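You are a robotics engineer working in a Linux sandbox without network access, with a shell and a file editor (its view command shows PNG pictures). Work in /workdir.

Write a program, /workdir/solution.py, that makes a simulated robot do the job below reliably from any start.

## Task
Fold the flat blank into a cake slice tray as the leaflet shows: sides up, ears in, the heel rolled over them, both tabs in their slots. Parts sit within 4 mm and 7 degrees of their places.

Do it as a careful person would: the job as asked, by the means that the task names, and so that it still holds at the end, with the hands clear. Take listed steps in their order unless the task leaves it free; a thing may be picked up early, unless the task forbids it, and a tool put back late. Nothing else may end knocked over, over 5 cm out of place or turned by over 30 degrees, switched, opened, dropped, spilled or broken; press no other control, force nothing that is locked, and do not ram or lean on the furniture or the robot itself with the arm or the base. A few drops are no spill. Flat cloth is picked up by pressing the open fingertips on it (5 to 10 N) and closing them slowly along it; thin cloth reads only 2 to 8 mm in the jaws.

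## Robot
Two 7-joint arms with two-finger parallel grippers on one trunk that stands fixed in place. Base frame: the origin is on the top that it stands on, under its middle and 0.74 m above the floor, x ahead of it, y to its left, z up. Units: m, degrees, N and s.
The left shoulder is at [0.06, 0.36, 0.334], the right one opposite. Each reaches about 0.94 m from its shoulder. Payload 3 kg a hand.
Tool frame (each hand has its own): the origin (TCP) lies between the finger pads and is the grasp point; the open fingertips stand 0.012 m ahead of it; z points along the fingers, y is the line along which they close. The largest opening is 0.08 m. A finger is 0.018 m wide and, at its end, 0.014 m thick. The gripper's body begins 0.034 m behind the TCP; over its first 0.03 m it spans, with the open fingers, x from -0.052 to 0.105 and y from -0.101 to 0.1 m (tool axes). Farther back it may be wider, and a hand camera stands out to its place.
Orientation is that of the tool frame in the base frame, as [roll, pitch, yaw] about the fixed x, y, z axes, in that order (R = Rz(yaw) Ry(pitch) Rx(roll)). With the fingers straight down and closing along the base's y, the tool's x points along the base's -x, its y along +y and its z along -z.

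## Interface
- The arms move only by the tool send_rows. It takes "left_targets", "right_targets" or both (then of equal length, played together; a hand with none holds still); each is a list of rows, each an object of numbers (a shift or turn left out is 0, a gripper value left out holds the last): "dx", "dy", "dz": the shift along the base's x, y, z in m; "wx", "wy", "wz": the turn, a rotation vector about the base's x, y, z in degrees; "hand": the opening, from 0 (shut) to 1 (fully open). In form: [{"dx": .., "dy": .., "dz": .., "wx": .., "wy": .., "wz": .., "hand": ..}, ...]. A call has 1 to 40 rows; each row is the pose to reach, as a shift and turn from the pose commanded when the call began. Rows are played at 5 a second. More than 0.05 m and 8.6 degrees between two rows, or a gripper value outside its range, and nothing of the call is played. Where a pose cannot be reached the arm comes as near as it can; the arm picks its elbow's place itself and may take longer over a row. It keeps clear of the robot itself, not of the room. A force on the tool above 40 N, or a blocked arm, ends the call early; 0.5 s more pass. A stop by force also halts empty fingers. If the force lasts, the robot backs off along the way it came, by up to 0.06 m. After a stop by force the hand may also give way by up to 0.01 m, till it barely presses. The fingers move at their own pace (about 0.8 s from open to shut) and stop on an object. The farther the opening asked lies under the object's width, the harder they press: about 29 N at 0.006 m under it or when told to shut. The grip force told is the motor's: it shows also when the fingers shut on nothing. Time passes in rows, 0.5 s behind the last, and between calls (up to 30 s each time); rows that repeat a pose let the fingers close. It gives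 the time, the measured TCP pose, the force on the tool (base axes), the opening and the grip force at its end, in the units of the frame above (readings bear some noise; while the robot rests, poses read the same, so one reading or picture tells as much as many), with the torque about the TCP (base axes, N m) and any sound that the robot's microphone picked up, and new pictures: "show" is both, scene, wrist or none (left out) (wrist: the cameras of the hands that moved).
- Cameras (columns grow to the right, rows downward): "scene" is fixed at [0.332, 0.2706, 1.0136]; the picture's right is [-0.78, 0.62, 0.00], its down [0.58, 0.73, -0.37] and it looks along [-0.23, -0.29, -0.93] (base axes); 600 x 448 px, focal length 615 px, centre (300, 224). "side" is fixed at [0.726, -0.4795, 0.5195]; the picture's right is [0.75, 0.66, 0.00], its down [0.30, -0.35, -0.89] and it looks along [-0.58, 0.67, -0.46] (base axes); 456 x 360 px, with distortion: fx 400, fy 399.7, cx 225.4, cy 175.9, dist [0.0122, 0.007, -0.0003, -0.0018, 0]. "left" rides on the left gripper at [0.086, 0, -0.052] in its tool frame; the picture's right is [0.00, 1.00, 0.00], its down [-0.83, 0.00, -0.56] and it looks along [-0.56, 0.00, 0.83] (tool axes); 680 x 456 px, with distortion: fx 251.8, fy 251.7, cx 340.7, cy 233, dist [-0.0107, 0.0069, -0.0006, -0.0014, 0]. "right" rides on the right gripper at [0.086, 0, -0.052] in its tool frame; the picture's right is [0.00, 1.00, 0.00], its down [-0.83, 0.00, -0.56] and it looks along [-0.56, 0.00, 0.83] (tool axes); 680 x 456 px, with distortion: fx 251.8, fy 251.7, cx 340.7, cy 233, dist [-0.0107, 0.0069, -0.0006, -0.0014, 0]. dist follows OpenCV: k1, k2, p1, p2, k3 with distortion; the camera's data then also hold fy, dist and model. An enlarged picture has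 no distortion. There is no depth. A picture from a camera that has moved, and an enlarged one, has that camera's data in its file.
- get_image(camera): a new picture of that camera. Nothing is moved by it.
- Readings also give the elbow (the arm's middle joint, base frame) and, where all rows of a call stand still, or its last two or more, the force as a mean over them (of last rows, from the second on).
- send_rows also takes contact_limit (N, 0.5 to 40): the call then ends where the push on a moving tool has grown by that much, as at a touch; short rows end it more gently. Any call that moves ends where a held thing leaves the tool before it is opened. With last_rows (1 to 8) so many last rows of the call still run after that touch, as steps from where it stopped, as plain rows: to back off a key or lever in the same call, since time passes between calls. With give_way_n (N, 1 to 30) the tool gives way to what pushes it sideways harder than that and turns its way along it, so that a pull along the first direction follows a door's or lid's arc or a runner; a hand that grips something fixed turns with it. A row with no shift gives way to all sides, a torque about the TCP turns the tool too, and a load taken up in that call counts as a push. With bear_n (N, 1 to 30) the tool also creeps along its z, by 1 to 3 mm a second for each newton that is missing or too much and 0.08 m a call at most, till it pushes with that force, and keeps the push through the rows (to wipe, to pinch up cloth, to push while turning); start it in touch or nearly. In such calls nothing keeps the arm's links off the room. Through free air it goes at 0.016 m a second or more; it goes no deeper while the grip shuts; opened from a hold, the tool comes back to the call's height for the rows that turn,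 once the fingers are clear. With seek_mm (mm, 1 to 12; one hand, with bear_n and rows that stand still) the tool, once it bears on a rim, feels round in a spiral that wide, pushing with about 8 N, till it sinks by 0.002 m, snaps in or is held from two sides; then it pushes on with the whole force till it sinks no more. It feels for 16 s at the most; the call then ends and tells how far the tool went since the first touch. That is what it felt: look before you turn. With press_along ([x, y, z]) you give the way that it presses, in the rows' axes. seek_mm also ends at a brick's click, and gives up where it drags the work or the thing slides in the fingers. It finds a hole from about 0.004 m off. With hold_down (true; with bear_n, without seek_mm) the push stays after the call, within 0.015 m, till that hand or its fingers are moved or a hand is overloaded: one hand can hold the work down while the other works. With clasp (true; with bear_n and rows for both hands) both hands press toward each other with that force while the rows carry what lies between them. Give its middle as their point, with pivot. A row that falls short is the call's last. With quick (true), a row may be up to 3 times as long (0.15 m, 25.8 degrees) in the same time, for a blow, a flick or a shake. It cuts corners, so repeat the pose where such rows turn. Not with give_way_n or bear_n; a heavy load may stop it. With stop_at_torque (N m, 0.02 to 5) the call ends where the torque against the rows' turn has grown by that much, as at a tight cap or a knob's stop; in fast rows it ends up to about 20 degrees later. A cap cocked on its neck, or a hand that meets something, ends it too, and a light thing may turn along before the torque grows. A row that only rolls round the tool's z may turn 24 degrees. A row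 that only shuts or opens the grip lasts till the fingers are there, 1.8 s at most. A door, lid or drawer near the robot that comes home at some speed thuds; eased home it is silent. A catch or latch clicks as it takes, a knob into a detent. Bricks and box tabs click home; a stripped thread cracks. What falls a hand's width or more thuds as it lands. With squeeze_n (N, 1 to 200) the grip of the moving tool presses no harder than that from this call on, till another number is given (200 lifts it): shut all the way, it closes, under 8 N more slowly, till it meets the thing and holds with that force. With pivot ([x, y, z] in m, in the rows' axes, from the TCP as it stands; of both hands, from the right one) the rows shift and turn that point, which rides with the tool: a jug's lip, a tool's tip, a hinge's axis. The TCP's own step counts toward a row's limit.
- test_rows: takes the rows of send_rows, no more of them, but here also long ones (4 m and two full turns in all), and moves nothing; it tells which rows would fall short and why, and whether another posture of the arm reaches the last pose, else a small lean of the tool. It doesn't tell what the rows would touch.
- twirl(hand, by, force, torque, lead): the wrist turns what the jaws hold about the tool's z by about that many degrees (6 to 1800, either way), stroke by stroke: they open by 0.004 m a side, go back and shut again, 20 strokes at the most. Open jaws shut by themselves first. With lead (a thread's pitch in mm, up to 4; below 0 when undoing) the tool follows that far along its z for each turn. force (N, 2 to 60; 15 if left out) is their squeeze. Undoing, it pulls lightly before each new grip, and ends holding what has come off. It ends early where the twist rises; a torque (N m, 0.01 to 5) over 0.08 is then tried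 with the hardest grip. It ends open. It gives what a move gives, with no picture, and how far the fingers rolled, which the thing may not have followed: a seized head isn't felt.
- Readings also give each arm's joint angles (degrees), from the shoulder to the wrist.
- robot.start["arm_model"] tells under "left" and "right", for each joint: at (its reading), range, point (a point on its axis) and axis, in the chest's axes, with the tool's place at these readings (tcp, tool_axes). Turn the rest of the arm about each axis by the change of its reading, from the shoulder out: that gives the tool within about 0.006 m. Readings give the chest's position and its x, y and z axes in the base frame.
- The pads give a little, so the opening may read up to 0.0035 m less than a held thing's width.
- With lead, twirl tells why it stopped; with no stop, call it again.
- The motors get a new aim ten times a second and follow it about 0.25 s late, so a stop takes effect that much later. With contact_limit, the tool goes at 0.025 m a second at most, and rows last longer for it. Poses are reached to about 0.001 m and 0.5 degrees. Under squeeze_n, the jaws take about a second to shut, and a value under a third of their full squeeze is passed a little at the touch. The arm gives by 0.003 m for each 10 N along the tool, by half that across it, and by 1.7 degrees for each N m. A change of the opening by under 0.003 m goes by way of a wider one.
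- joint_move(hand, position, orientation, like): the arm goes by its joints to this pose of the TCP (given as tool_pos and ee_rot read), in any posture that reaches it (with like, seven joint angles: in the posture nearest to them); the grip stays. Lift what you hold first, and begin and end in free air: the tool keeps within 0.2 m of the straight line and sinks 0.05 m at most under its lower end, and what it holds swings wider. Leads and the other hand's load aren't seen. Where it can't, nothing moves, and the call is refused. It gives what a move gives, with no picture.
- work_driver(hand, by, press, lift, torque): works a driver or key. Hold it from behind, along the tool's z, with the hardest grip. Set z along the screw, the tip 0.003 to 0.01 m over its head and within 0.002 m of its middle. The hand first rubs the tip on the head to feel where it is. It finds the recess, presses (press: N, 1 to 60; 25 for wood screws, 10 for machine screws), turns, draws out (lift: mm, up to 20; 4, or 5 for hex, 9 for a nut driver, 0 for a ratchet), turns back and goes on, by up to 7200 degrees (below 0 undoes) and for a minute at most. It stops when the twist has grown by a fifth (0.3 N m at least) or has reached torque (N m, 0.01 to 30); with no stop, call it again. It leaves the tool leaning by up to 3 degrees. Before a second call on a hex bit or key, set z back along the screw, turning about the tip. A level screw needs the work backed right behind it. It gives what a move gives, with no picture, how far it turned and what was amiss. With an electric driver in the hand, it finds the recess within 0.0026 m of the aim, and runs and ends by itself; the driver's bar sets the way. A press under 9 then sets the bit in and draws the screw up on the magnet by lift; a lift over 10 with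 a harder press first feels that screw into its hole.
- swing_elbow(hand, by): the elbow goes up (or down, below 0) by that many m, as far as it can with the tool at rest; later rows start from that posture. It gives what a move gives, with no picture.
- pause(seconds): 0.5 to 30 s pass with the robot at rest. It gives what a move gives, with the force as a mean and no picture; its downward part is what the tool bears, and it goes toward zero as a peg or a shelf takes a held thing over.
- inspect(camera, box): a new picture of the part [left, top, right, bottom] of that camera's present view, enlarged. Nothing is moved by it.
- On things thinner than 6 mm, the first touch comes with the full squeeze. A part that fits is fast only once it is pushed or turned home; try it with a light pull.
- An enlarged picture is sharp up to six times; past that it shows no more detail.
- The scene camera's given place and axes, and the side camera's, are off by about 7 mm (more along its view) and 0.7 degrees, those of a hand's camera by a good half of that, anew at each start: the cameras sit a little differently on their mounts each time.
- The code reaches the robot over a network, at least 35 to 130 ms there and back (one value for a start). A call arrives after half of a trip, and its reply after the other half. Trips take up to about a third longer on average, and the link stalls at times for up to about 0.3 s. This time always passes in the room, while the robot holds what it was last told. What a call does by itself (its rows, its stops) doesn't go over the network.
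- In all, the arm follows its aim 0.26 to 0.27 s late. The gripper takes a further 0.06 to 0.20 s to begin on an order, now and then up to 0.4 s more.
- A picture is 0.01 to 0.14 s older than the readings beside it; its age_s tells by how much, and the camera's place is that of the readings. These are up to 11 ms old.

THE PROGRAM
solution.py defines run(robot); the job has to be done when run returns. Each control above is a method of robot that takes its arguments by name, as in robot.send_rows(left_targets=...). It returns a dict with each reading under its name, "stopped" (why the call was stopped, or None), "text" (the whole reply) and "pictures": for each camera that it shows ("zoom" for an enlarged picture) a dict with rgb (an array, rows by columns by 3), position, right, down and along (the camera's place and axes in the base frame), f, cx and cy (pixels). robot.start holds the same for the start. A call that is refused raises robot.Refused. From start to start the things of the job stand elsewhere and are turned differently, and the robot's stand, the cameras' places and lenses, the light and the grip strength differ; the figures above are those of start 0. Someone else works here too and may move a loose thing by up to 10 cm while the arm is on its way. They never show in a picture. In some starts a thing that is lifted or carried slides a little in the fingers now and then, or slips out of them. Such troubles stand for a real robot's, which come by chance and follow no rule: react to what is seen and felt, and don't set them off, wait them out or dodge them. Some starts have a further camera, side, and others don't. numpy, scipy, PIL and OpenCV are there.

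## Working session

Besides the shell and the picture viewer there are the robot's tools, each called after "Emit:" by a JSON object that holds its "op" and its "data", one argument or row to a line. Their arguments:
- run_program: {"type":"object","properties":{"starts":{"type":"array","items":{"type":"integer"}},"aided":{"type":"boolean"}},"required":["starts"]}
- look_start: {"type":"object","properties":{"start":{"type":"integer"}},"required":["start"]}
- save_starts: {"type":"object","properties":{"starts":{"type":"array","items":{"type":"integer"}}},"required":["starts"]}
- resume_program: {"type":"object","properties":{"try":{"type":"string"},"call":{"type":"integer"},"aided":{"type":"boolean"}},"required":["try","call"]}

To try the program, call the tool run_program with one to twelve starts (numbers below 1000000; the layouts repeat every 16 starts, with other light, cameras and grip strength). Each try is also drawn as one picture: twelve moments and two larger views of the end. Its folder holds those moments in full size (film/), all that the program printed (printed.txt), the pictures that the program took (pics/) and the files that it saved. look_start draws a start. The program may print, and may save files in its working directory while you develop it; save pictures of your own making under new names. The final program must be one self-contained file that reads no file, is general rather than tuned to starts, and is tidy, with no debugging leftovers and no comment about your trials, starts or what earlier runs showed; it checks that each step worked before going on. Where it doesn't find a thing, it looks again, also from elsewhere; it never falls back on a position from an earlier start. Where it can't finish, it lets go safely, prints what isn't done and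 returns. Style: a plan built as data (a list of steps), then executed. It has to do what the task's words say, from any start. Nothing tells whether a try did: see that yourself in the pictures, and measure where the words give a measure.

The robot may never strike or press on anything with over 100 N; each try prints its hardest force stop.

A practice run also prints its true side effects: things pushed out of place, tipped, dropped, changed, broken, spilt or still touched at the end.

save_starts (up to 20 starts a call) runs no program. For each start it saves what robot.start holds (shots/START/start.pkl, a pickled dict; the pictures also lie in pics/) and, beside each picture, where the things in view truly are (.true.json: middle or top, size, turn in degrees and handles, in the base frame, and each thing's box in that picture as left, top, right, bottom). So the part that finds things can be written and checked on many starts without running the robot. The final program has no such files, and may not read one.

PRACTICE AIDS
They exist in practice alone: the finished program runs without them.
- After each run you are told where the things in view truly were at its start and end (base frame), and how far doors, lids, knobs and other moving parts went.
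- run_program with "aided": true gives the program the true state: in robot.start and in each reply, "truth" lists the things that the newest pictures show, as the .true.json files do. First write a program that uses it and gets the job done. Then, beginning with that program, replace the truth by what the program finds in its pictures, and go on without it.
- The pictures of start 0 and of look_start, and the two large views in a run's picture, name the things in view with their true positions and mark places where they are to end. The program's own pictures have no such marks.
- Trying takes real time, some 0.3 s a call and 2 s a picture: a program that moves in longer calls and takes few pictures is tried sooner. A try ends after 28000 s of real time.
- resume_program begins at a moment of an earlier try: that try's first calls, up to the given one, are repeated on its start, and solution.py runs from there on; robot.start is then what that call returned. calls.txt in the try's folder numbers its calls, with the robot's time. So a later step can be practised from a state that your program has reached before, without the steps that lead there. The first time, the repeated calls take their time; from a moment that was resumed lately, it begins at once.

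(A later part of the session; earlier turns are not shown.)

```bash
cd /workdir; wc -l src/*.py dev/dbg.py; cat src/a_geometry.py src/b_arm.py
```

```text
   92 src/a_geometry.py
  187 src/b_arm.py
   87 src/c_card.py
  174 src/d_vision.py
   96 src/e_hands.py
  201 src/f_plan.py
  131 src/g_rig.py
  455 src/h_job.py
   78 dev/dbg.py
 1501 total
"""Folds the flat blank into a cake slice tray.

One hand holds the card down while the other lifts and creases each side. Then the tip hand pinches both
sides upright, and the heel hand turns the ears in, rolls the heel over them and presses the tabs home.
The blank's frame: origin in the middle of the heel crease, u toward the tip, v to the left, z up.
"""
import itertools
import re

import cv2
import numpy as np
from scipy.sparse import coo_matrix
from scipy.sparse.csgraph import dijkstra
from scipy.spatial.transform import Rotation

HANDS = ('left', 'right')
OTHER = {'left': 'right', 'right': 'left'}
X, Y, Z = np.eye(3)


class Trouble(Exception):
    """A step did not come out as it should."""


class NoWay(Trouble):
    """A move could not be begun."""


# ---------------------------------------------------------------- poses

def unit(v):
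    return np.asarray(v, float) / np.linalg.norm(v)


def rot(axis, degrees):
    return Rotation.from_rotvec(unit(axis) * np.radians(degrees)).as_matrix()


def pose(p, R=np.eye(3)):
    T = np.eye(4)
    T[:3, :3], T[:3, 3] = R, p
    return T


def flat(x, y, yaw):
    """One pose on the table, or many."""
    T = np.zeros(np.shape(x) + (4, 4)) + np.eye(4)
    c, s = np.cos(np.radians(yaw)), np.sin(np.radians(yaw))
    T[..., 0, 0], T[..., 0, 1], T[..., 1, 0], T[..., 1, 1], T[..., 0, 3], T[..., 1, 3] = c, -s, s, c, x, y
    return T


def grid(*ranges):
    return np.stack(np.meshgrid(*ranges, indexing='ij'), axis=-1).reshape(-1, len(ranges))


def yaw_of(T):
    return np.degrees(np.arctan2(T[..., 1, 0], T[..., 0, 0]))


def about(point, axis, degrees):
    R = rot(axis, degrees)
    return pose(point - R @ point, R)


def shifted(T, d):
    return pose(d) @ T


def moved(T, points):
    """Points (n, 3) carried by one pose or by each of many."""
    return points @ np.swapaxes(T[..., :3, :3], -1, -2) + T[..., None, :3, 3]


def turn_between(A, B):
    return Rotation.from_matrix(B[:3, :3] @ A[:3, :3].T).as_rotvec()


def distance(A, B):
    return np.linalg.norm(A[:3, 3] - B[:3, 3]), np.degrees(np.linalg.norm(turn_between(A, B)))


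def dense(poses, step=.03, turn=8):
    """The straight way through the poses, in steps of at most that length and turn."""
    way = [poses[0]]
    for A, B in zip(poses, poses[1:]):
        d, a = distance(A, B)
        n = max(1, int(np.ceil(max(d / step, a / turn) - 1e-9)))
        way += [pose(A[:3, 3] + (B - A)[:3, 3] * i / n, Rotation.from_rotvec(turn_between(A, B) * i / n).as_matrix() @ A[:3, :3])
                for i in range(1, n + 1)]
    return way


# ---------------------------------------------------------------- the arms and the room

def chain(*capsules):
    """Spheres (x, y, z, r) along capsules (one end, other end, r)."""
    spheres = []
    for a, b, r in capsules:
        n = int(np.ceil(np.linalg.norm(np.subtract(b, a)) / r)) + 1
        spheres += [[*p, r] for p in np.linspace(a, b, n)]
    return np.array(spheres)


def placed(T, spheres):
    P = moved(T, spheres[:, :3])
    return np.concatenate([P, np.broadcast_to(spheres[:, 3:], P.shape[:-1] + (1,))], axis=-1)


def apart(A, B):
    """Least distance between two sets of spheres, for each leading index."""
    a, b = A[..., :3], B[..., :3]
    square = (a * a).sum(-1)[..., :, None] + (b * b).sum(-1)[..., None, :] - 2 * a @ np.swapaxes(b, -1, -2)
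    return (np.sqrt(np.maximum(square, 0)) - A[..., :, None, 3] - B[..., None, :, 3]).min(axis=(-1, -2))


def off_capsules(spheres, capsules):
    least = np.inf
    for a, b, r in capsules:
        d, e = spheres[..., :3] - a, np.subtract(b, a)
        d = d - np.clip(d @ e / (e @ e), 0, 1)[..., None] * e
        least = np.minimum(least, (np.sqrt((d * d).sum(-1)) - spheres[..., 3]).min(-1) - r)
    return least


HAND = chain(((0, 0, -.15), (0, 0, -.135), .045), ((0, -.07, -.128), (0, .07, -.128), .025),
             ((0, -.082, -.056), (0, .082, -.056), .023), ((0, -.08, -.09), (0, .08, -.09), .025),
             ((-.036, 0, -.06), (-.036, 0, -.072), .02), ((.045, 0, -.088), (.06, 0, -.082), .015),
             ((.089, 0, -.069), (.089, 0, -.069), .02), ((0, -.045, -.005), (0, .045, -.005), .016))
POLE = (((0, 0, .01), (0, 0, .04), .05), ((-.07, 0, .1), (.05, 0, .1), .03), ((-.08, 0, .09), (-.08, 0, .1), .036),
        ((0, 0, .1), (-.18, 0, .85), .022), ((-.12, 0, .88), (-.08, 0, .88), .06))


class Arm:
    """Kinematics and outline of one arm; q is an array (..., 7) of joint angles in radians."""

    def __init__(self, model, chest, hand):
        self.at = np.radians(model['at'])
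        self.lo, self.hi = np.radians(np.array(model['range']).T)
        self.points = np.array(model['point']) + chest
        self.axes = np.array([unit(a) for a in model['axis']])
        self.skew = np.cross(np.eye(3), self.axes[:, None])
        self.tool = pose(np.array(model['tcp']) + chest, Rotation.from_matrix(np.array(model['tool_axes']).T).as_matrix())
        s, (x, y, _) = -1 if hand == 'left' else 1, self.points[0]
        upright = {1: chain(((0, -.065, 0), (0, .065, 0), .06), ((0, 0, .06), (0, 0, .22), .06)),
                   2: chain(((.04, .015 * s, .27), (.0825, .03 * s, .316), .06)),
                   3: chain(((.0825, -.06, .316), (.0825, .06, .316), .055), ((.055, -.02 * s, .35), (0, 0, .42), .056)),
                   4: chain(((0, .01 * s, .48), (0, .01 * s, .48), .056), ((0, .04 * s, .52), (0, .08 * s, .59), .038),
                            ((0, .085 * s, .62), (0, .08 * s, .7), .046)),
                   5: chain(((0, .04 * s, .7), (0, 0, .7), .05), ((-.044, 0, .7), (-.044, 0, .7), .048),
                            ((-.088, 0, .675), (-.088, 0, .76), .046))}
        zero = self.links(np.zeros(7))
        self.parts = {k: placed(np.linalg.inv(zero[k]) @ pose(self.points[0]), S) for k, S in upright.items()}
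        self.parts[6] = placed(self.tool, HAND)
        self.upper, self.wrist = (sum(len(self.parts[k]) for k in range(1, last)) for last in (3, 5))
        self.stand = (((x - .08, y, -.04), (x - .02, y, -.04), .094), ((x - .04, y, .06), (x, y, .06), .075),
                      ((x, y, .08), (x, y, .3), .068))
        self.foot = (((x, y, 0), (x, y, .1), .118),)                # the robot lets no hand come nearer than this
        self.shoulder = (((x, y - .065, .334), (x, y + .065, .334), .06),)
        self.inward = unit([.5, s, 0])
        self.library = self.gather()
        self.parked = self.solve(np.radians([[0, -30, 0, 130, 0, 70, 0]]), pose([.4, y, .47], rot(Y, 180)), 30)[0][0]

    def links(self, q):
        d = (q - self.at)[..., None, None]
        R = np.eye(3) + np.sin(d) * self.skew + (1 - np.cos(d)) * (self.skew @ self.skew)
        E = np.zeros(q.shape + (4, 4))
        E[..., :3, :3], E[..., 3, 3] = R, 1
        E[..., :3, 3] = self.points - (R @ self.points[..., None])[..., 0]
        for i in range(1, 7):
            E[..., i, :, :] = E[..., i - 1, :, :] @ E[..., i, :, :]
        return E

    def place(self, q):
        return self.links(q)[..., 6, :, :] @ self.tool

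    def spheres(self, q):
        E = self.links(q)
        return np.concatenate([placed(E[..., k, :, :], S) for k, S in self.parts.items()], axis=-2)

    def margin(self, q):
        return np.degrees(np.minimum(q - self.lo, self.hi - q).min(axis=-1))

    def solve(self, q, T, rounds=6):
        """The least joint motion from each q (n, 7) to its pose T, as the rows move the arm, and whether it gets there."""
        q, T = q.copy(), np.broadcast_to(T, (len(q), 4, 4))
        busy = np.arange(len(q))
        for i in range(rounds + 1):
            if not len(busy):
                break
            E = self.links(q[busy])
            C = E[:, 6] @ self.tool
            turn = Rotation.from_matrix(T[busy, :3, :3] @ C[:, :3, :3].transpose(0, 2, 1)).as_rotvec()
            e = np.c_[T[busy, :3, 3] - C[:, :3, 3], turn]
            off = np.linalg.norm(e, axis=1) > 5e-4
            busy, E, C, e = busy[off], E[off], C[off], e[off]
            if i < rounds:
                a = (E[..., :3, :3] @ self.axes[..., None])[..., 0]
                p = (E[..., :3, :3] @ self.points[..., None])[..., 0] + E[..., :3, 3]
                J = np.concatenate([np.cross(a, C[:, None, :3, 3] - p), a], axis=2)
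                d = (J @ np.linalg.solve(J.transpose(0, 2, 1) @ J + 1e-5 * np.eye(6), e[..., None]))[..., 0]
                d *= np.minimum(1, .4 / (np.abs(d).max(axis=1, keepdims=True) + 1e-9))
                q[busy] = np.clip(q[busy] + d, self.lo, self.hi)
        return q, ~np.isin(np.arange(len(q)), busy)

    def gather(self):
        """Clearly different postures with the fingers down near the table, for each distance from the shoulder."""
        library, random = {}, np.random.default_rng(0)
        for d in (.17, .2, .23, .26, .29, .33, .4, .48, .58):
            T = pose(self.points[0] * [1, 1, 0] + self.inward * d + .03 * Z, rot(X, 180))
            seeds = self.lo + (self.hi - self.lo) * random.uniform(.05, .95, (700, 7))
            q, there = self.solve(np.r_[seeds, seeds], np.repeat([T, T @ flat(0, 0, 180)], len(seeds), axis=0), 30)
            q, found = q[there & (q[:, 1] > 0)], []
            ease = np.minimum(q - self.lo, self.hi - q)[:, 1:6].min(axis=1)
            for p in q[np.argsort(-ease)][:np.sum(ease > .05)]:
                if all(np.abs(p - other)[1:6].max() > .3 for other in found):
                    found.append(p)
            library[d] = np.array(found).reshape(-1, 7)
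        return library

    def postures(self, T):
        """Postures that reach the poses T (n, 4, 4): for each the index of its pose, and the postures."""
        def bearing(T):
            d = T[..., :3, 3] - self.points[0]
            return np.arctan2(d[..., 1], d[..., 0])

        radii = np.array(list(self.library))
        nearest = np.abs(np.linalg.norm((T[:, :3, 3] - self.points[0])[:, :2], axis=1)[:, None] - radii).argmin(axis=1)
        owner = np.concatenate([[i] * len(self.library[radii[k]]) for i, k in enumerate(nearest)]).astype(int)
        q = np.vstack([self.library[radii[k]] for k in nearest])
        q[:, 0] += (bearing(T[owner]) - bearing(self.place(q))) * self.axes[0, 2]
        q[:, 6] -= np.radians(yaw_of(T[owner]) - yaw_of(self.place(q))) * np.sign(self.axes[6] @ self.tool[:3, 2])
        q[:, [0, 6]] = (q[:, [0, 6]] + np.pi) % (2 * np.pi) - np.pi
        within = self.margin(q) > -5
        q, there = self.solve(q[within], T[owner[within]])
        return owner[within][there], q[there]


class Room:
    """What the arms and the card have to keep clear of."""

    LEAFLET = (.21, .193, .265, np.radians(30))     # half width, depth, height, lean
    SIDE, REAR, FRONT = .5, -.2, .52                # walls may stand this near

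    def __init__(self, arms):
        self.arms = arms
        self.leaflet = None                         # the middle of its front edge, x pointing behind it
        self.table = [-.04, .12]                    # the table reaches at least from and to these x

    def note_on_table(self, P):
        self.table = [min(self.table[0], P[:, 0].min()), max(self.table[1], P[:, 0].max())]

    def on_table(self, P):
        return np.minimum(P[..., 0] - self.table[0], self.table[1] - P[..., 0]).min(-1)

    def off_leaflet(self, S):
        half, depth, height, lean = self.LEAFLET
        if self.leaflet is None:
            return (S[..., 2] - S[..., 3]).min(-1) - height
        P = (S[..., :3] - self.leaflet[:3, 3]) @ self.leaflet[:3, :3]
        face = np.maximum(P @ [-np.cos(lean), 0, np.sin(lean)], np.maximum(P[..., 2] - height, P[..., 0] - depth))
        side = np.abs(P[..., 1]) - half
        return (np.where((face > 0) & (side > 0), np.hypot(face, side), np.maximum(face, side)) - S[..., 3]).min(-1) - .003

    def gaps(self, S, hand=None):
        """Distances from the spheres of that whole arm, of either hand (True) or of the card to the leaflet, the walls and the robot."""
        x, y, _, r = np.moveaxis(S[..., 4 * (hand in HANDS):, :], -1, 0)
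        walls = (np.min([x - self.REAR, max(self.FRONT, self.table[1]) - x, self.SIDE - np.abs(y)], axis=0) - r).min(-1)
        robot = off_capsules(S, POLE)
        for name, arm in self.arms.items():
            if name == hand:
                robot = np.min([robot, off_capsules(S[..., arm.upper:, :], arm.stand + arm.foot),
                                apart(S[..., :arm.upper, :], S[..., arm.wrist:, :])], axis=0)
            else:
                robot = np.minimum(robot, off_capsules(S, arm.stand + (arm.foot + arm.shoulder if hand else ())))
        return [self.off_leaflet(S), walls, robot]

    def clear(self, S, hand=None):
        return np.min(self.gaps(S, hand), axis=0)
```

```bash
cd /workdir; cat src/c_card.py src/d_vision.py
```

```text
# ---------------------------------------------------------------- the card

LENGTH, HALF, WALL, THICK = .175, .056, .06, .002
SLANT = np.degrees(np.arctan2(HALF, LENGTH))
FLAP = .124                                         # from the heel crease to the ends of the tabs
FOLDS = ('left side', 'right side', 'left ear', 'right ear', 'heel wall', 'wall top', 'inner wall')
FOLDED = np.array([90, 90, 90 + SLANT, 90 + SLANT, 90, 90, 90])


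def side_frame(k):
    """At the heel's left (k = 1) or right corner: x along the side's crease to the tip, k times y outward."""
    return flat(0, k * HALF, -k * SLANT)


def cut_panels():
    """The panels of the flat blank: outline, the panel it hangs on, and its crease (a point, an axis)."""
    def outline(points, T=np.eye(4), k=1):
        return moved(T, np.c_[points, np.full(len(points), THICK / 2)] * [1, k, 1])

    def mirrored(*points):
        return outline(list(points) + [(u, -v) for u, v in points[::-1]])

    side = [(0, 0), (np.hypot(LENGTH, HALF), 0), (np.hypot(LENGTH, HALF), WALL), (0, WALL)]
    ear = [(0, .003), (0, .059), (-.026, .059), (-.045, .046), (-.045, .003)]
    panels = [(outline([(0, HALF), (LENGTH, 0), (0, -HALF)]), None, None, None)]
    panels += [(outline(side, side_frame(k), k), 0, [0, k * HALF], k * side_frame(k)[:3, 0]) for k in (1, -1)]
    panels += [(outline(ear, side_frame(k), k), i, [0, k * HALF], side_frame(k)[:3, 1]) for i, k in ((1, 1), (2, -1))]
    panels += [(mirrored((0, HALF), (-WALL, HALF)), 0, [0, 0], Y),
               (mirrored((-WALL, .053), (-.065, .053)), 5, [-WALL, 0], Y),
               (mirrored((-.065, .0515), (-.1215, .036), (-FLAP, .028)), 6, [-.065, 0], Y)]
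    return panels


def rim(outline, spacing):
    """Points round a flat convex outline, and at each the direction that points out of it."""
    points, outward = [], []
    for a, b in zip(outline, np.roll(outline, -1, axis=0)):
        n = int(np.linalg.norm(b - a) / spacing)
        out = unit(np.cross(b - a, np.cross(b - a, outline.mean(axis=0) - a)))
        points += [a + (b - a) * (i + .5) / n for i in range(n)]
        outward += [out] * n
    return np.reshape(points, (-1, 3)), np.reshape(outward, (-1, 3))


PANELS = cut_panels()
FACES = np.outer([.5, -.5], THICK * Z)


class Card:
    """The card's place (x, y, yaw) and the angles of its folds."""

    def __init__(self, place, folds=(0,) * 7):
        self.state = np.r_[place, folds].astype(float)

    @property
    def frame(self):
        return flat(*self.state[:3])

    @property
    def folds(self):
        return self.state[3:]

    def put(self, T):
        self.state[:3] = T[0, 3], T[1, 3], yaw_of(T)

    def panels(self, T=None):
        """The pose of each panel."""
        poses = [self.frame if T is None else T]
        for (_, parent, point, axis), angle in zip(PANELS[1:], self.folds):
            poses.append(poses[parent] @ about(np.r_[point, THICK / 2], axis, angle))
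        return np.array(poses)

    def rims(self, spacing):
        """Points round the panels, but not on flat creases, and their outward directions, in the blank's frame."""
        parts = [(T, *rim(panel[0], spacing)) for T, panel in zip(self.panels(np.eye(4)), PANELS)]
        P, out = np.vstack([moved(T, P) for T, P, _ in parts]), np.vstack([N @ T[:3, :3].T for T, _, N in parts])
        between = P[None] - P[:, None]
        facing = (out @ out.T < -.9) & (np.abs((between * out[:, None]).sum(-1)) < .012)
        free = ~(facing & (np.linalg.norm(between, axis=-1) < spacing)).any(axis=1)
        return P[free], out[free]

    def dots(self):
        """The card's rims and corners as spheres without size, in the blank's frame."""
        P = np.vstack([self.rims(.03)[0]] + [moved(T, panel[0]) for T, panel in zip(self.panels(np.eye(4))[1:], PANELS[1:])])
        return np.c_[P, np.zeros(len(P))]


# ---------------------------------------------------------------- seeing

class View:
    """A picture, with a map of where it shows the green top; mount is the error of its camera's given place."""

    def __init__(self, picture, mount):
        self.picture, self.mount = picture, mount
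        self.camera = pose(picture['position'], np.array([picture[k] for k in ('right', 'down', 'along')]).T)
        self.rgb = np.asarray(picture['rgb'], np.float32)
        r, g, _ = cv2.split(cv2.GaussianBlur(self.rgb, (0, 0), 1))
        hue = (g - r) / (g + r + 20)
        top = np.median(hue[hue > .07]) if np.mean(hue > .07) > .02 else .2
        self.green = np.clip((hue - top) / .07 + 1.45, 0, 1).astype(np.float32)

    def project(self, P, mount=None):
        """Pixels of the points P; far outside the picture for points that it can't show."""
        mount, p = self.mount if mount is None else mount, self.picture
        C = self.camera @ pose(mount[:3], Rotation.from_rotvec(mount[3:], degrees=True).as_matrix())
        d = (P - C[:3, 3]) @ C[:3, :3]
        x, y = (np.clip(d[..., i] / np.maximum(d[..., 2], 1e-4), -2.5, 2.5) for i in (0, 1))
        k1, k2, p1, p2, k3 = p['dist'] if p.get('dist') is not None else np.zeros(5)
        r = np.minimum(x * x + y * y, 3.5)
        x, y = x * k + 2 * p1 * x * y + p2 * (r + 2 * x * x), y * k + p1 * (r + 2 * y * y) + 2 * p2 * x * y
        return np.stack([p['cx'] - .5 + p['f'] * x, p['cy'] - .5 + (p.get('fy') or p['f']) * y], axis=-1)

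    def shows(self, px, border=0):
        return ((px > border) & (px < np.array(self.green.shape[::-1]) - 1 - border)).all(axis=-1)

    def green_at(self, P):
        """1 where the points P lie on green, 0 where on something else, NaN outside the picture."""
        px = self.project(P)
        shown = self.shows(px)
        i = np.where(shown[..., None], px + .5, 0).astype(int)
        return np.where(shown, self.green[i[..., 1], i[..., 0]], np.nan)

    def cover(self, card):
        """What the card covers of this picture, at four times its size."""
        mask = np.zeros(np.multiply(self.green.shape, 4), np.uint8)
        for T, (outline, *_) in zip(card.panels(), PANELS):
            corners = self.project(moved(T, np.vstack([np.r_[outline, rim(outline, .02)[0]] + f for f in FACES])))
            cv2.fillConvexPoly(mask, cv2.convexHull(np.int32(corners * 4 + 2)), 1)
        return mask

    def silhouette(self, card):
        """Points of the card that lie on its outline in this picture: panel, place in the flat blank, outward normal."""
        mask, found = self.cover(card), []
        for i, (T, (outline, *_)) in enumerate(zip(card.panels(), PANELS)):
            P, out = rim(outline, .004)
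            for f in FACES:
                px = self.project(moved(T, P + f))
                along = self.project(moved(T, P + f + 1e-4 * np.cross(out, Z))) - px
                normal = along[:, ::-1] * [1, -1] / (np.linalg.norm(along, axis=1, keepdims=True) + 1e-9)
                found += [np.c_[np.full(len(P), i), P + f, px, sign * normal] for sign in (1, -1)]
        found = np.vstack(found)
        found = found[self.shows(found[:, 4:6], 8)]
        for step, covered in ((.6, 0), (2.5, 0), (5, 0), (-1, 1)):
            i = np.int32((found[:, 4:6] + step * found[:, 6:]) * 4 + 2)
            found = found[mask[i[:, 1], i[:, 0]] == covered]
        return found[:, 0].astype(int), found[:, 1:4], found[:, 6:]

    def edges(self, px, normal, reach):
        """From each pixel along its normal, the nearest step from something else out to green: how far, or NaN."""
        def sample(image, offsets):
            at = (px[:, None] + offsets[..., None] * normal[:, None]).astype(np.float32)
            return cv2.remap(image, at[..., 0], at[..., 1], cv2.INTER_LINEAR, borderMode=cv2.BORDER_REPLICATE)

        steps = np.arange(-reach - 2, reach + 2.1, .5)
        g = sample(self.green, steps)
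        rising = (g[:, 4:-5] < .5) & (g[:, 5:-4] >= .5) & (g[:, :-9] < .3) & (g[:, 9:] > .7)
        rough = steps[4:-5][np.where(rising, np.abs(steps[4:-5]), np.inf).argmin(axis=1)] + .25
        colour = sample(self.rgb, rough[:, None] + np.arange(-2.5, 2.6, .5))
        change = colour[:, -1] - colour[:, 0]
        share = ((colour - colour[:, :1]) @ change[..., None])[..., 0] / ((change ** 2).sum(-1)[:, None] + 1e-6)
        fine = rough + 2.75 - .5 * np.clip(share, 0, 1).sum(axis=1)
        return np.where(rising.any(axis=1), np.where(np.abs(fine - rough) < 1.2, fine, rough), np.nan)


def search(views, rims, places, width):
    """Of the places (x, y, yaw), where a thing with these rims best shows against the green: place and score."""
    P, out = rims

    def scores(places, width):
        c, s = np.cos(np.radians(places[:, 2:])), np.sin(np.radians(places[:, 2:]))
        sides = [np.stack(np.broadcast_arrays(places[:, :1] + c * Q[:, 0] - s * Q[:, 1],
                                              places[:, 1:2] + s * Q[:, 0] + c * Q[:, 1], Q[:, 2]), axis=-1)
                 for Q in (P - width * out, P + width * out)]
        inside, outside = (np.array([view.green_at(Q) for view in views]) for Q in sides)
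        return np.nan_to_num(outside * (1 - inside)).max(axis=0).mean(axis=1) - np.nan_to_num(inside).max(axis=0).mean(axis=1)

    rough = np.concatenate([scores(part, width) for part in np.array_split(places, len(places) // 3000 + 1)])
    near = grid(np.linspace(-1, 1, 7) * width, np.linspace(-1, 1, 7) * width, np.linspace(-4, 4, 7))
    places = (places[np.argsort(-rough)[:30], None] + near).reshape(-1, 3)
    fine = (scores(places, width) + scores(places, width / 2) + scores(places, width / 4) / 2) / 2.5
    return places[fine.argmax()], fine.max()


def fit(views, card, doubt, mounts=(), reaches=(14, 7, 3, 2)):
    """Fits the card's state (doubt: how far each entry may be off) and the listed mounts to the outlines in the views.

    Gives the card, what doubt is left, and the length of outline that agrees, in m, for each panel.
    """
    guess = np.r_[card.state, np.zeros(6 * len(mounts))]
    scale = np.r_[doubt, np.tile([.004] * 3 + [.4] * 3, len(mounts))]
    x = (np.r_[(card.state, *mounts)] - guess) / scale

    def unpack(x):
        state = guess + x * scale
        return Card(state[:3], state[3:10]), {id(m): part for m, part in zip(mounts, state[10:].reshape(-1, 6))}

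    def pixels(view, poses, fitted, panel, P):
        return view.project(moved(poses[panel], P[:, None])[:, 0], fitted.get(id(view.mount)))

    def misses(x):
        card, fitted = unpack(x)
        poses = card.panels()
        return np.concatenate([((pixels(view, poses, fitted, panel, P) - aim) * normal).sum(axis=1)
                               for view, panel, P, normal, aim in matches])

    for reach in reaches:
        card, matches = unpack(x)[0], []
        for view in views:
            panel, P, normal = view.silhouette(card)
            if len(P):
                px = pixels(view, card.panels(), {}, panel, P)
                off = view.edges(px, normal, reach)
                matches.append((view, *(a[~np.isnan(off)] for a in (panel, P, normal, px + off[:, None] * normal))))
        if not matches:
            return card, np.array(doubt), np.zeros(len(PANELS))
        for _ in range(4):
            miss = misses(x)
            J = np.column_stack([(misses(x + step) - miss) / 1e-3 for step in 1e-3 * np.eye(len(x))])
            weight = .3 / (1 + (miss / (reach / 3)) ** 2)
            stiffness = J.T @ (weight[:, None] * J) + np.eye(len(x))
            x = x - np.linalg.solve(stiffness, J.T @ (weight * miss) + x)
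        for mount in mounts:
            mount[:] = unpack(x)[1][id(mount)]
    agrees = np.concatenate([match[1] for match in matches])[np.abs(misses(x)) < 1.5]
    left = np.sqrt(np.diag(np.linalg.inv(stiffness))) * scale
    return unpack(x)[0], left[:10], .004 * np.bincount(agrees, minlength=len(PANELS))


def stray(views, card):
    """The share of a band just inside the card's outline where the views show green instead."""
    green = []
    for view in views:
        depth = cv2.distanceTransform(view.cover(card)[2::4, 2::4].copy(), cv2.DIST_L2, 3)
        green += list(view.green[(depth > 3.5) & (depth < 7)] > .85)
    return np.mean(green) if green else 1


def find_card(views, card):
    """Searches each view for the card, folded as it is believed to be: the best place and its score."""
    places = grid(np.arange(-.08, .45, .014), np.arange(-.35, .35, .014), np.arange(0, 360, 6))
    P, out = card.rims(.03)
    middle = P.mean(axis=0) * [1, 1, 0]
    place, score = max((search([view], (P - middle, out), places, .012) for view in views), key=lambda found: found[1])
    T = flat(*place) @ pose(-middle)
    return np.array([T[0, 3], T[1, 3], place[2]]), score


def find_leaflet(views):
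    """The pose of the middle of the leaflet's front edge, x pointing behind it, and how well it shows."""
    half, _, _, lean = Room.LEAFLET
    up = np.array([np.sin(lean), 0, np.cos(lean)])
    P = np.array([y * Y for y in np.linspace(.02 - half, half - .02, 16)] +
                 [k * half * Y + h * up for k in (1, -1) for h in np.linspace(.02, .06, 8)])
    out = np.array([-X] * 16 + [Y] * 8 + [-Y] * 8)
    places = np.r_[grid(np.arange(.2, .6, .016), np.arange(-.35, .35, .016), np.arange(-32, 33, 4)),
                   grid(np.arange(-.3, -.03, .016), np.arange(-.35, .35, .016), np.arange(148, 213, 4))]
    place, score = search(views, (P, out), places, .016)
    return flat(*place), score
```

```bash
cd /workdir; cat src/e_hands.py src/f_plan.py
```

```text
# ---------------------------------------------------------------- where the hands go, in the blank's frame

TIP, FINGER, OPEN = .0122, .014, .08                # fingertips ahead of the TCP, a finger's thickness, widest gap
LOW, HOVER, HIGH = .035, .09, .14                   # heights of the fingertips: over the flat card, the walls, a raised flap


def fingers(u, v, z, facing, lean=0):
    """The hand with the middle of its fingertips at (u, v, z), its camera toward facing, leaning back from +u."""
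    R = rot(Y, -lean) @ rot(Z, facing) @ rot(X, 180)
    return pose(np.array([u, v, z]) - TIP * R[:, 2], R)


def knuckle(facing, u, z, gap=0, lean=0, v=0):
    """The hand, closing along u, with the outer edge of its front fingertip at (u, v, z)."""
    return fingers(*([u, v, z] - rot(Y, -lean) @ X * (gap / 2 + FINGER)), facing, lean)


def raised(T, z=HOVER):
    return shifted(T, (z + TIP - T[2, 3]) * Z)


def drag_spot(u, facing, lean):
    """Open fingers that stand on their edges on the flap, where they have the best hold on the flat blank."""
    return flat(u, 0, facing) @ fingers(.009 * np.sign(lean), 0, THICK + .0023, 0, lean)


def side_crease(k):
    """On a side's crease near the tip, x pointing across it to the floor of the tray."""
    return side_frame(k) @ flat(np.hypot(LENGTH, HALF) - .02, 0, -90 * k)


def hold_pose(k, facing, u, lean):
    """Open fingers on the floor and the heel wall, out of the way of side k and leaning away from it."""
    return pose([u, -k * .018, THICK + .009 * np.sin(np.radians(lean))], rot(X, k * lean)) @ fingers(0, 0, 0, facing, -.5)


def ear_sweep(k, facing, angles):
    """Poses in which the front finger of the open hand has turned the ear by these angles."""
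    poses = []
    for t in np.radians(180 - SLANT + np.asarray(angles)):
        along, ahead = np.array([np.cos(t), np.sin(t)]), np.array([-np.sin(t), np.cos(t)])
        u, v = [0, HALF] + .03 * along - (np.abs(ahead) @ [.006, .008] + .002) * ahead
        poses.append(fingers(u - (OPEN + FINGER) / 2, k * v, .042, facing))
    return poses


def heel_pinch(facing, lean, u=.0015):
    """The fingers astride the rolled heel, leaning about their pads."""
    return about(np.array([u, 0, .046]), Y, -lean) @ fingers(u, 0, .0335, facing)


TIP_GRIP = fingers(.165, 0, .0195, 0)
TIP_ENTRY = fingers(.205, 0, .0195, 0)
TIP_WAY = [raised(TIP_ENTRY), TIP_ENTRY, TIP_GRIP]
DRAG_SPOTS = [(drag_spot(u, facing, lean), grade) for lean in (10, -10)           # and how well each moves the blank
              for u, facings, grade in ((-.011, (0, 180), 1), (-.05, (0, 180), .8), (-.059, (90, -90), .7)) for facing in facings]
TAB = .012                                          # a finger here meets one of the tabs

# Ways of the heel hand's knuckle: u, z, gap, lean, v.
RAISE_HEEL = [(-.13, .007, 0, 0, TAB), (-.122, .008, 0, 0, TAB), (-.114, .02, 0, 0, TAB), (-.104, .034, 0, 0, TAB),
              (-.092, .044, 0, 0, TAB), (-.078, .048, 0, 0, .008), (-.066, .051, 0, 0, .004), (-.056, .0625, 0, 0, 0),
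              (-.042, .073, 0, 0, 0), (-.022, .081, .02, 4, 0), (0, .084, .045, 9, 0), (.022, .081, .06, 15, 0),
              (.033, .077, .06, 15, 0)]
ROLL_HEEL = [RAISE_HEEL[-1], (.043, .073, .05, 15, 0), (.046, .069, .037, 15, 0), (.044, .058, .034, 15, 0),
             (.04, .046, .029, 10, 0), (.034, .036, .023, 5, 0), (.028, .031, .016, 0, 0)]


class Way:
    """Poses that a hand goes through, from a hover on; which way it faces; and what counts against choosing it."""

    def __init__(self, poses, facing=0, flaw=0):
        self.poses, self.facing, self.flaw = poses, facing, flaw


def side_ways(k):
    """The ways that the tip hand and the heel hand may take while side k is creased."""
    lifting = [side_crease(k) @ knuckle(90 * k, u, z) for u, z in ((-.065, HOVER), (-.065, 0), (.025, .04), (-.04, .08))]
    holds = [(hold_pose(k, facing, u, lean), facing, flaw) for facing in (90, -90)
             for u, lean, flaw in ((-.01, 0, 0), (-.025, 0, .002), (-.01, 14, .002))]
    return [Way(lifting)], [Way([raised(T, z), T], facing, flaw + .004 * (z == LOW)) for T, facing, flaw in holds for z in (HOVER, LOW)]


def ears_way(facing):
    left, right = (ear_sweep(k, facing, (-15, 50, 110, 166)) for k in (1, -1))
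    return Way([fingers(-.06, 0, HOVER, facing)] + left + right[::-1], facing)


def heel_way(facing):
    points = (-.13, .06), (-.13, 0), RAISE_HEEL[6], RAISE_HEEL[-1], ROLL_HEEL[3]
    return Way([fingers(-.08, 0, HIGH, facing), *(knuckle(facing, *point) for point in points), heel_pinch(facing, -3)], facing)


SIDE_WAYS = {k: side_ways(k) for k in (1, -1)}
EARS_WAYS, HEEL_WAYS = (([Way(TIP_WAY)], [way(facing) for facing in (90, -90)]) for way in (ears_way, heel_way))

# ---------------------------------------------------------------- planning

ENOUGH = .02        # ease: clearance in m, with 6 degrees to a joint's limit counting as 0.01; more than this gains nothing
ONE_MORE_MOVE = .008


def follow(room, hand, q, poses):
    """Joint angles (n, K, 7) from the postures q along the poses (n, K, 4, 4), and the least ease so far (0: failed)."""
    arm = room.arms[hand]
    track, ease = np.zeros(poses.shape[:2] + (7,)), np.zeros(poses.shape[:2])
    alive, least = np.arange(len(q)), np.full(len(q), ENOUGH)
    for k in range(poses.shape[1]):
        if not len(alive):
            break
        p, there = arm.solve(q, poses[alive, k])
        least = np.minimum(least, np.minimum(room.clear(arm.spheres(p), hand), (arm.margin(p) - 3) / 600))
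        good = there & (np.abs(p - q).max(axis=1) < .6) & (least > 0)
        alive, q, least = alive[good], p[good], least[good]
        track[alive, k], ease[alive, k] = q, least
    return track, ease


def tracks(room, hand, frames, way):
    """All the ways in which the arm can follow a way given in each of the frames: frame's index, joint angles, ease."""
    poses = frames[:, None] @ np.array(dense(way, .05, 20))
    free = np.flatnonzero(room.clear(placed(poses, HAND), True).min(axis=1) > 0)
    owner, q = room.arms[hand].postures(poses[free, 0]) if len(free) else (free, np.zeros((0, 7)))
    track, ease = follow(room, hand, q, poses[free[owner]])
    done = ease[:, -1] > 0
    return free[owner][done], track[done], ease[done, -1]


def worth(ease):
    """What a margin is worth: little room counts the more against a choice."""
    return ease - 1.5 * np.maximum(.008 - ease, 0)


def choices(room, hand, frames, ways, now, holding=False):
    """For each frame in which the arm can go one of the ways, its best few choices: ease, cost, way, postures on it."""
    found = {}
    for way in ways:
        for i, track, ease in zip(*tracks(room, hand, frames, way.poses)):
            cost = way.flaw + 3e-4 * np.abs(track[0] - now).sum() + .006 * holding
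            found.setdefault(i, []).append((ease, cost, way, track[np.linspace(0, len(track) - 1, 8).round().astype(int)]))
    if holding:
        track, ease = follow(room, hand, now[None], frames[:, None] @ TIP_GRIP)
        found.setdefault(0, []).append((ease[0, 0], 0, ways[0], track[0, [0] * 8]))
    return {i: sorted(some, key=lambda choice: choice[1] - worth(choice[0]))[:8] for i, some in found.items()}


class Setup:
    """The place of the card, which hand works at its tip, the heel hand's way, and the postures that both begin in."""

    def __init__(self, ways, frame, tip, way, postures, ease, merit):
        self.ways, self.frame, self.way, self.postures, self.ease, self.merit = ways, frame, way, postures, ease, merit
        self.tip, self.heel, self.facing = tip, OTHER[tip], way.facing


def setups(room, ways, frames, limits, floors, now, gripping=None):
    """The best setup in each frame that has one of more merit than its floor; limits is the ease of the card itself."""
    best, floors, n = {}, floors.copy(), -len(HAND)
    for tip, toward in (('left', 1), ('right', -1)):
        heel, own = OTHER[tip], np.flatnonzero(frames[:, 1, 0] * toward > -.4)
        at_tip = choices(room, tip, frames[own], ways[0], now[tip], gripping == tip and len(own) == 1)
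        own, at_tip = own[list(at_tip)], list(at_tip.values())
        for j, at_heel in choices(room, heel, frames[own], ways[1], now[heel]).items():
            i = own[j]
            pairs = [(min(a[0], b[0], limits[i]), a[1] + b[1], b[2], a[3], b[3]) for a in at_tip[j] for b in at_heel]
            for ease, cost, way, tip_track, heel_track in sorted(pairs, key=lambda pair: pair[1] - worth(pair[0])):
                if worth(ease) - cost <= floors[i]:
                    break
                A, B = room.arms[tip].spheres(tip_track), room.arms[heel].spheres(heel_track)
                A, hand, B = A[:, :n].reshape(-1, 4), A[:, n:].reshape(-1, 4), (B.reshape(-1, 4), B[:, :n].reshape(-1, 4))
                ease = min(ease, min(apart(A, B[0]), apart(hand, B[1])) - .005)     # the ways themselves keep the hands apart
                if ease > 0 and worth(ease) - cost > floors[i]:
                    floors[i] = worth(ease) - cost
                    best[i] = Setup(ways, frames[i], tip, way, {tip: tip_track[0], heel: heel_track[0]}, ease, floors[i])
    return best


def best_setup(room, card, ways, following, frames, costs, now, gripping=None):
    """The setup of most merit, less its cost, where the card lies (the first frame) or in another; None if there is none.

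    A place that also serves the following ways saves moving the card once more.
    """
    limits = np.minimum(room.clear(placed(frames, card.dots())), room.on_table(moved(frames, PANELS[0][0]))) + .012
    limits[0] += .008                               # the card lies there already
    order = np.array([i for i in np.argsort(costs) if limits[i] > .004], int)
    best, value = None, -1
    for batch in np.array_split(order, len(order) // 150 + 1):
        if not len(batch) or value > ENOUGH - costs[batch[0]] - .004:
            break
        found = setups(room, ways, frames[batch], limits[batch], value + costs[batch], now, gripping)
        batch, found = batch[list(found)], list(found.values())
        if following and found:
            floors = np.array([setup.merit - ONE_MORE_MOVE for setup in found])
            later = setups(room, following, frames[batch], limits[batch], floors, found[floors.argmax()].postures)
            for j, setup in enumerate(found):
                setup.merit = min(setup.merit, later[j].merit) if j in later else floors[j]
        for i, setup in zip(batch, found):
            if setup.merit - costs[i] > value:
                best, value = setup, setup.merit - costs[i]
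    return best


class Roads:
    """The ways along which the card can slide over the table, on a grid of places of its middle."""

    RANGES = np.arange(-.08, .45, .02), np.arange(-.3, .31, .02), np.arange(0, 360, 10)
    MIDDLE = np.array([.03, 0, 0])
    SWING = np.radians(.15)                         # m of way that a degree of turn counts as

    def __init__(self, room, card, spots):
        self.frames = flat(*grid(*self.RANGES).T) @ pose(-self.MIDDLE)
        gap = np.zeros(len(self.frames))
        for part in np.array_split(np.arange(len(gap)), 10):
            T = self.frames[part]
            S = placed(T, card.dots())
            hand = np.max([room.clear(placed(T @ spot, HAND), True) for spot in spots], axis=0)
            gap[part] = np.min([room.clear(S) + .012, room.off_leaflet(S) * 3, hand, room.on_table(moved(T, PANELS[0][0])) + .01], axis=0)
        toll = 1 + (np.maximum(.022 - gap, 0) / .008) ** 2
        shape = [len(r) for r in self.RANGES]
        cell = grid(*map(np.arange, shape))
        edges = []
        for step in grid(*[(-1, 0, 1)] * 3)[14:]:
            a = np.flatnonzero(((cell + step >= 0) & (cell + step < shape))[:, :2].all(axis=1))
            b = np.ravel_multi_index((cell[a] + step).T, shape, mode='wrap')
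            edges.append((np.linalg.norm(step * [.02, .02, 10 * self.SWING]) * (toll[a] + toll[b]) / 2, a, b))
        length, a, b = map(np.concatenate, zip(*edges))
        self.graph = coo_matrix((length, (a, b)), shape=(len(gap),) * 2).tocsr()

    def way_length(self, A, B):
        turn = (yaw_of(A) - yaw_of(B) + 180) % 360 - 180
        return np.hypot(np.linalg.norm(moved(A - B, self.MIDDLE[None])[..., 0, :], axis=-1), turn * self.SWING)

    def costs(self, frame):
        """For each place, the cost of the way from frame, and the place before it on that way."""
        return dijkstra(self.graph, False, self.way_length(self.frames, frame).argmin(), True)

    def route(self, frame, goal):
        before, way = self.costs(goal)[1], [self.way_length(self.frames, frame).argmin()]
        while before[way[-1]] >= 0:
            way.append(before[way[-1]])
        return [frame, *self.frames[way[1:-1]], goal]


def joint_route(room, card, hand, start, goal, other, seed):
    """Postures from start to goal between which the arm can go straight, clear of the room, the card and the other arm."""
    arm, obstacles = room.arms[hand], (room.arms[OTHER[hand]].spheres(other), placed(card.frame, card.dots()))

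    def gaps(q):
        S = arm.spheres(q)
        return np.stack(room.gaps(S, hand) + [apart(S, O) for O in obstacles] + [(S[..., 2] - S[..., 3]).min(-1) - .05], axis=-1)

    def line(a, b):
        return np.linspace(a, b, int(np.abs(b - a).max() / .04) + 2)

    def free(q):
        """Where an end is tighter than is wanted, the way has to gain room as it leaves that end."""
        need = (at_ends + np.abs(q[:, None] - ends).max(axis=-1)[..., None] * wanted * 2).min(axis=1) - .001
        return (gaps(q) >= np.minimum(need, wanted)).all(axis=-1)

    def advance(tree, toward):
        """Grows the tree toward a posture as far as it is free; True if it gets there."""
        nearest = min(tree, key=lambda way: np.abs(way[-1] - toward).sum())
        q = line(nearest[-1], toward)
        blocked = np.flatnonzero(~free(q))
        if not len(blocked) or blocked[0] > 2:
            tree.append(nearest + [q[blocked[0] - 2 if len(blocked) else -1]])
        return not len(blocked)

    def shortened(way):
        for _ in range(40):
            (a, b), (s, t) = np.sort(random.choice(len(way) - 1, 2, replace=False)), random.uniform(size=2)
            p, q = way[a] + s * (way[a + 1] - way[a]), way[b] + t * (way[b + 1] - way[b])
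            if free(line(p, q)).all():
                way = way[:a + 1] + [p, q] + way[b + 1:]
        kept = [0]
        while kept[-1] < len(way) - 1:
            kept.append(next((j for j in range(len(way) - 1, kept[-1] + 1, -1) if free(line(way[kept[-1]], way[j])).all()), kept[-1] + 1))
        return [way[j] for j in kept]

    ends, random = np.array([start, goal]), np.random.default_rng(seed)
    at_ends = gaps(ends)
    low, high = np.maximum(ends.min(axis=0) - .7, arm.lo + .1), np.minimum(ends.max(axis=0) + .7, arm.hi - .1)
    for wanted in np.outer([1, .5], [.03, .01, .015, .025, .02, .02]):
        if not seed and free(line(start, goal)).all():
            return [start, goal]
        trees, found = ([[start]], [[goal]]), []
        for i in range(800):
            grown, rest = trees if i % 2 else trees[::-1]
            advance(grown, random.uniform(low, high))
            if len(grown) > 1 and advance(rest, grown[-1][-1]):
                found.append(shortened(trees[0][-1] + trees[1][-1][-2::-1]))
                trees = [[start]], [[goal]]
                if len(found) == 4:
                    break
        if found:
            return min(found, key=lambda way: np.abs(np.diff(way, axis=0)).sum())
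    raise NoWay(f'the {hand} arm has no free way')
```

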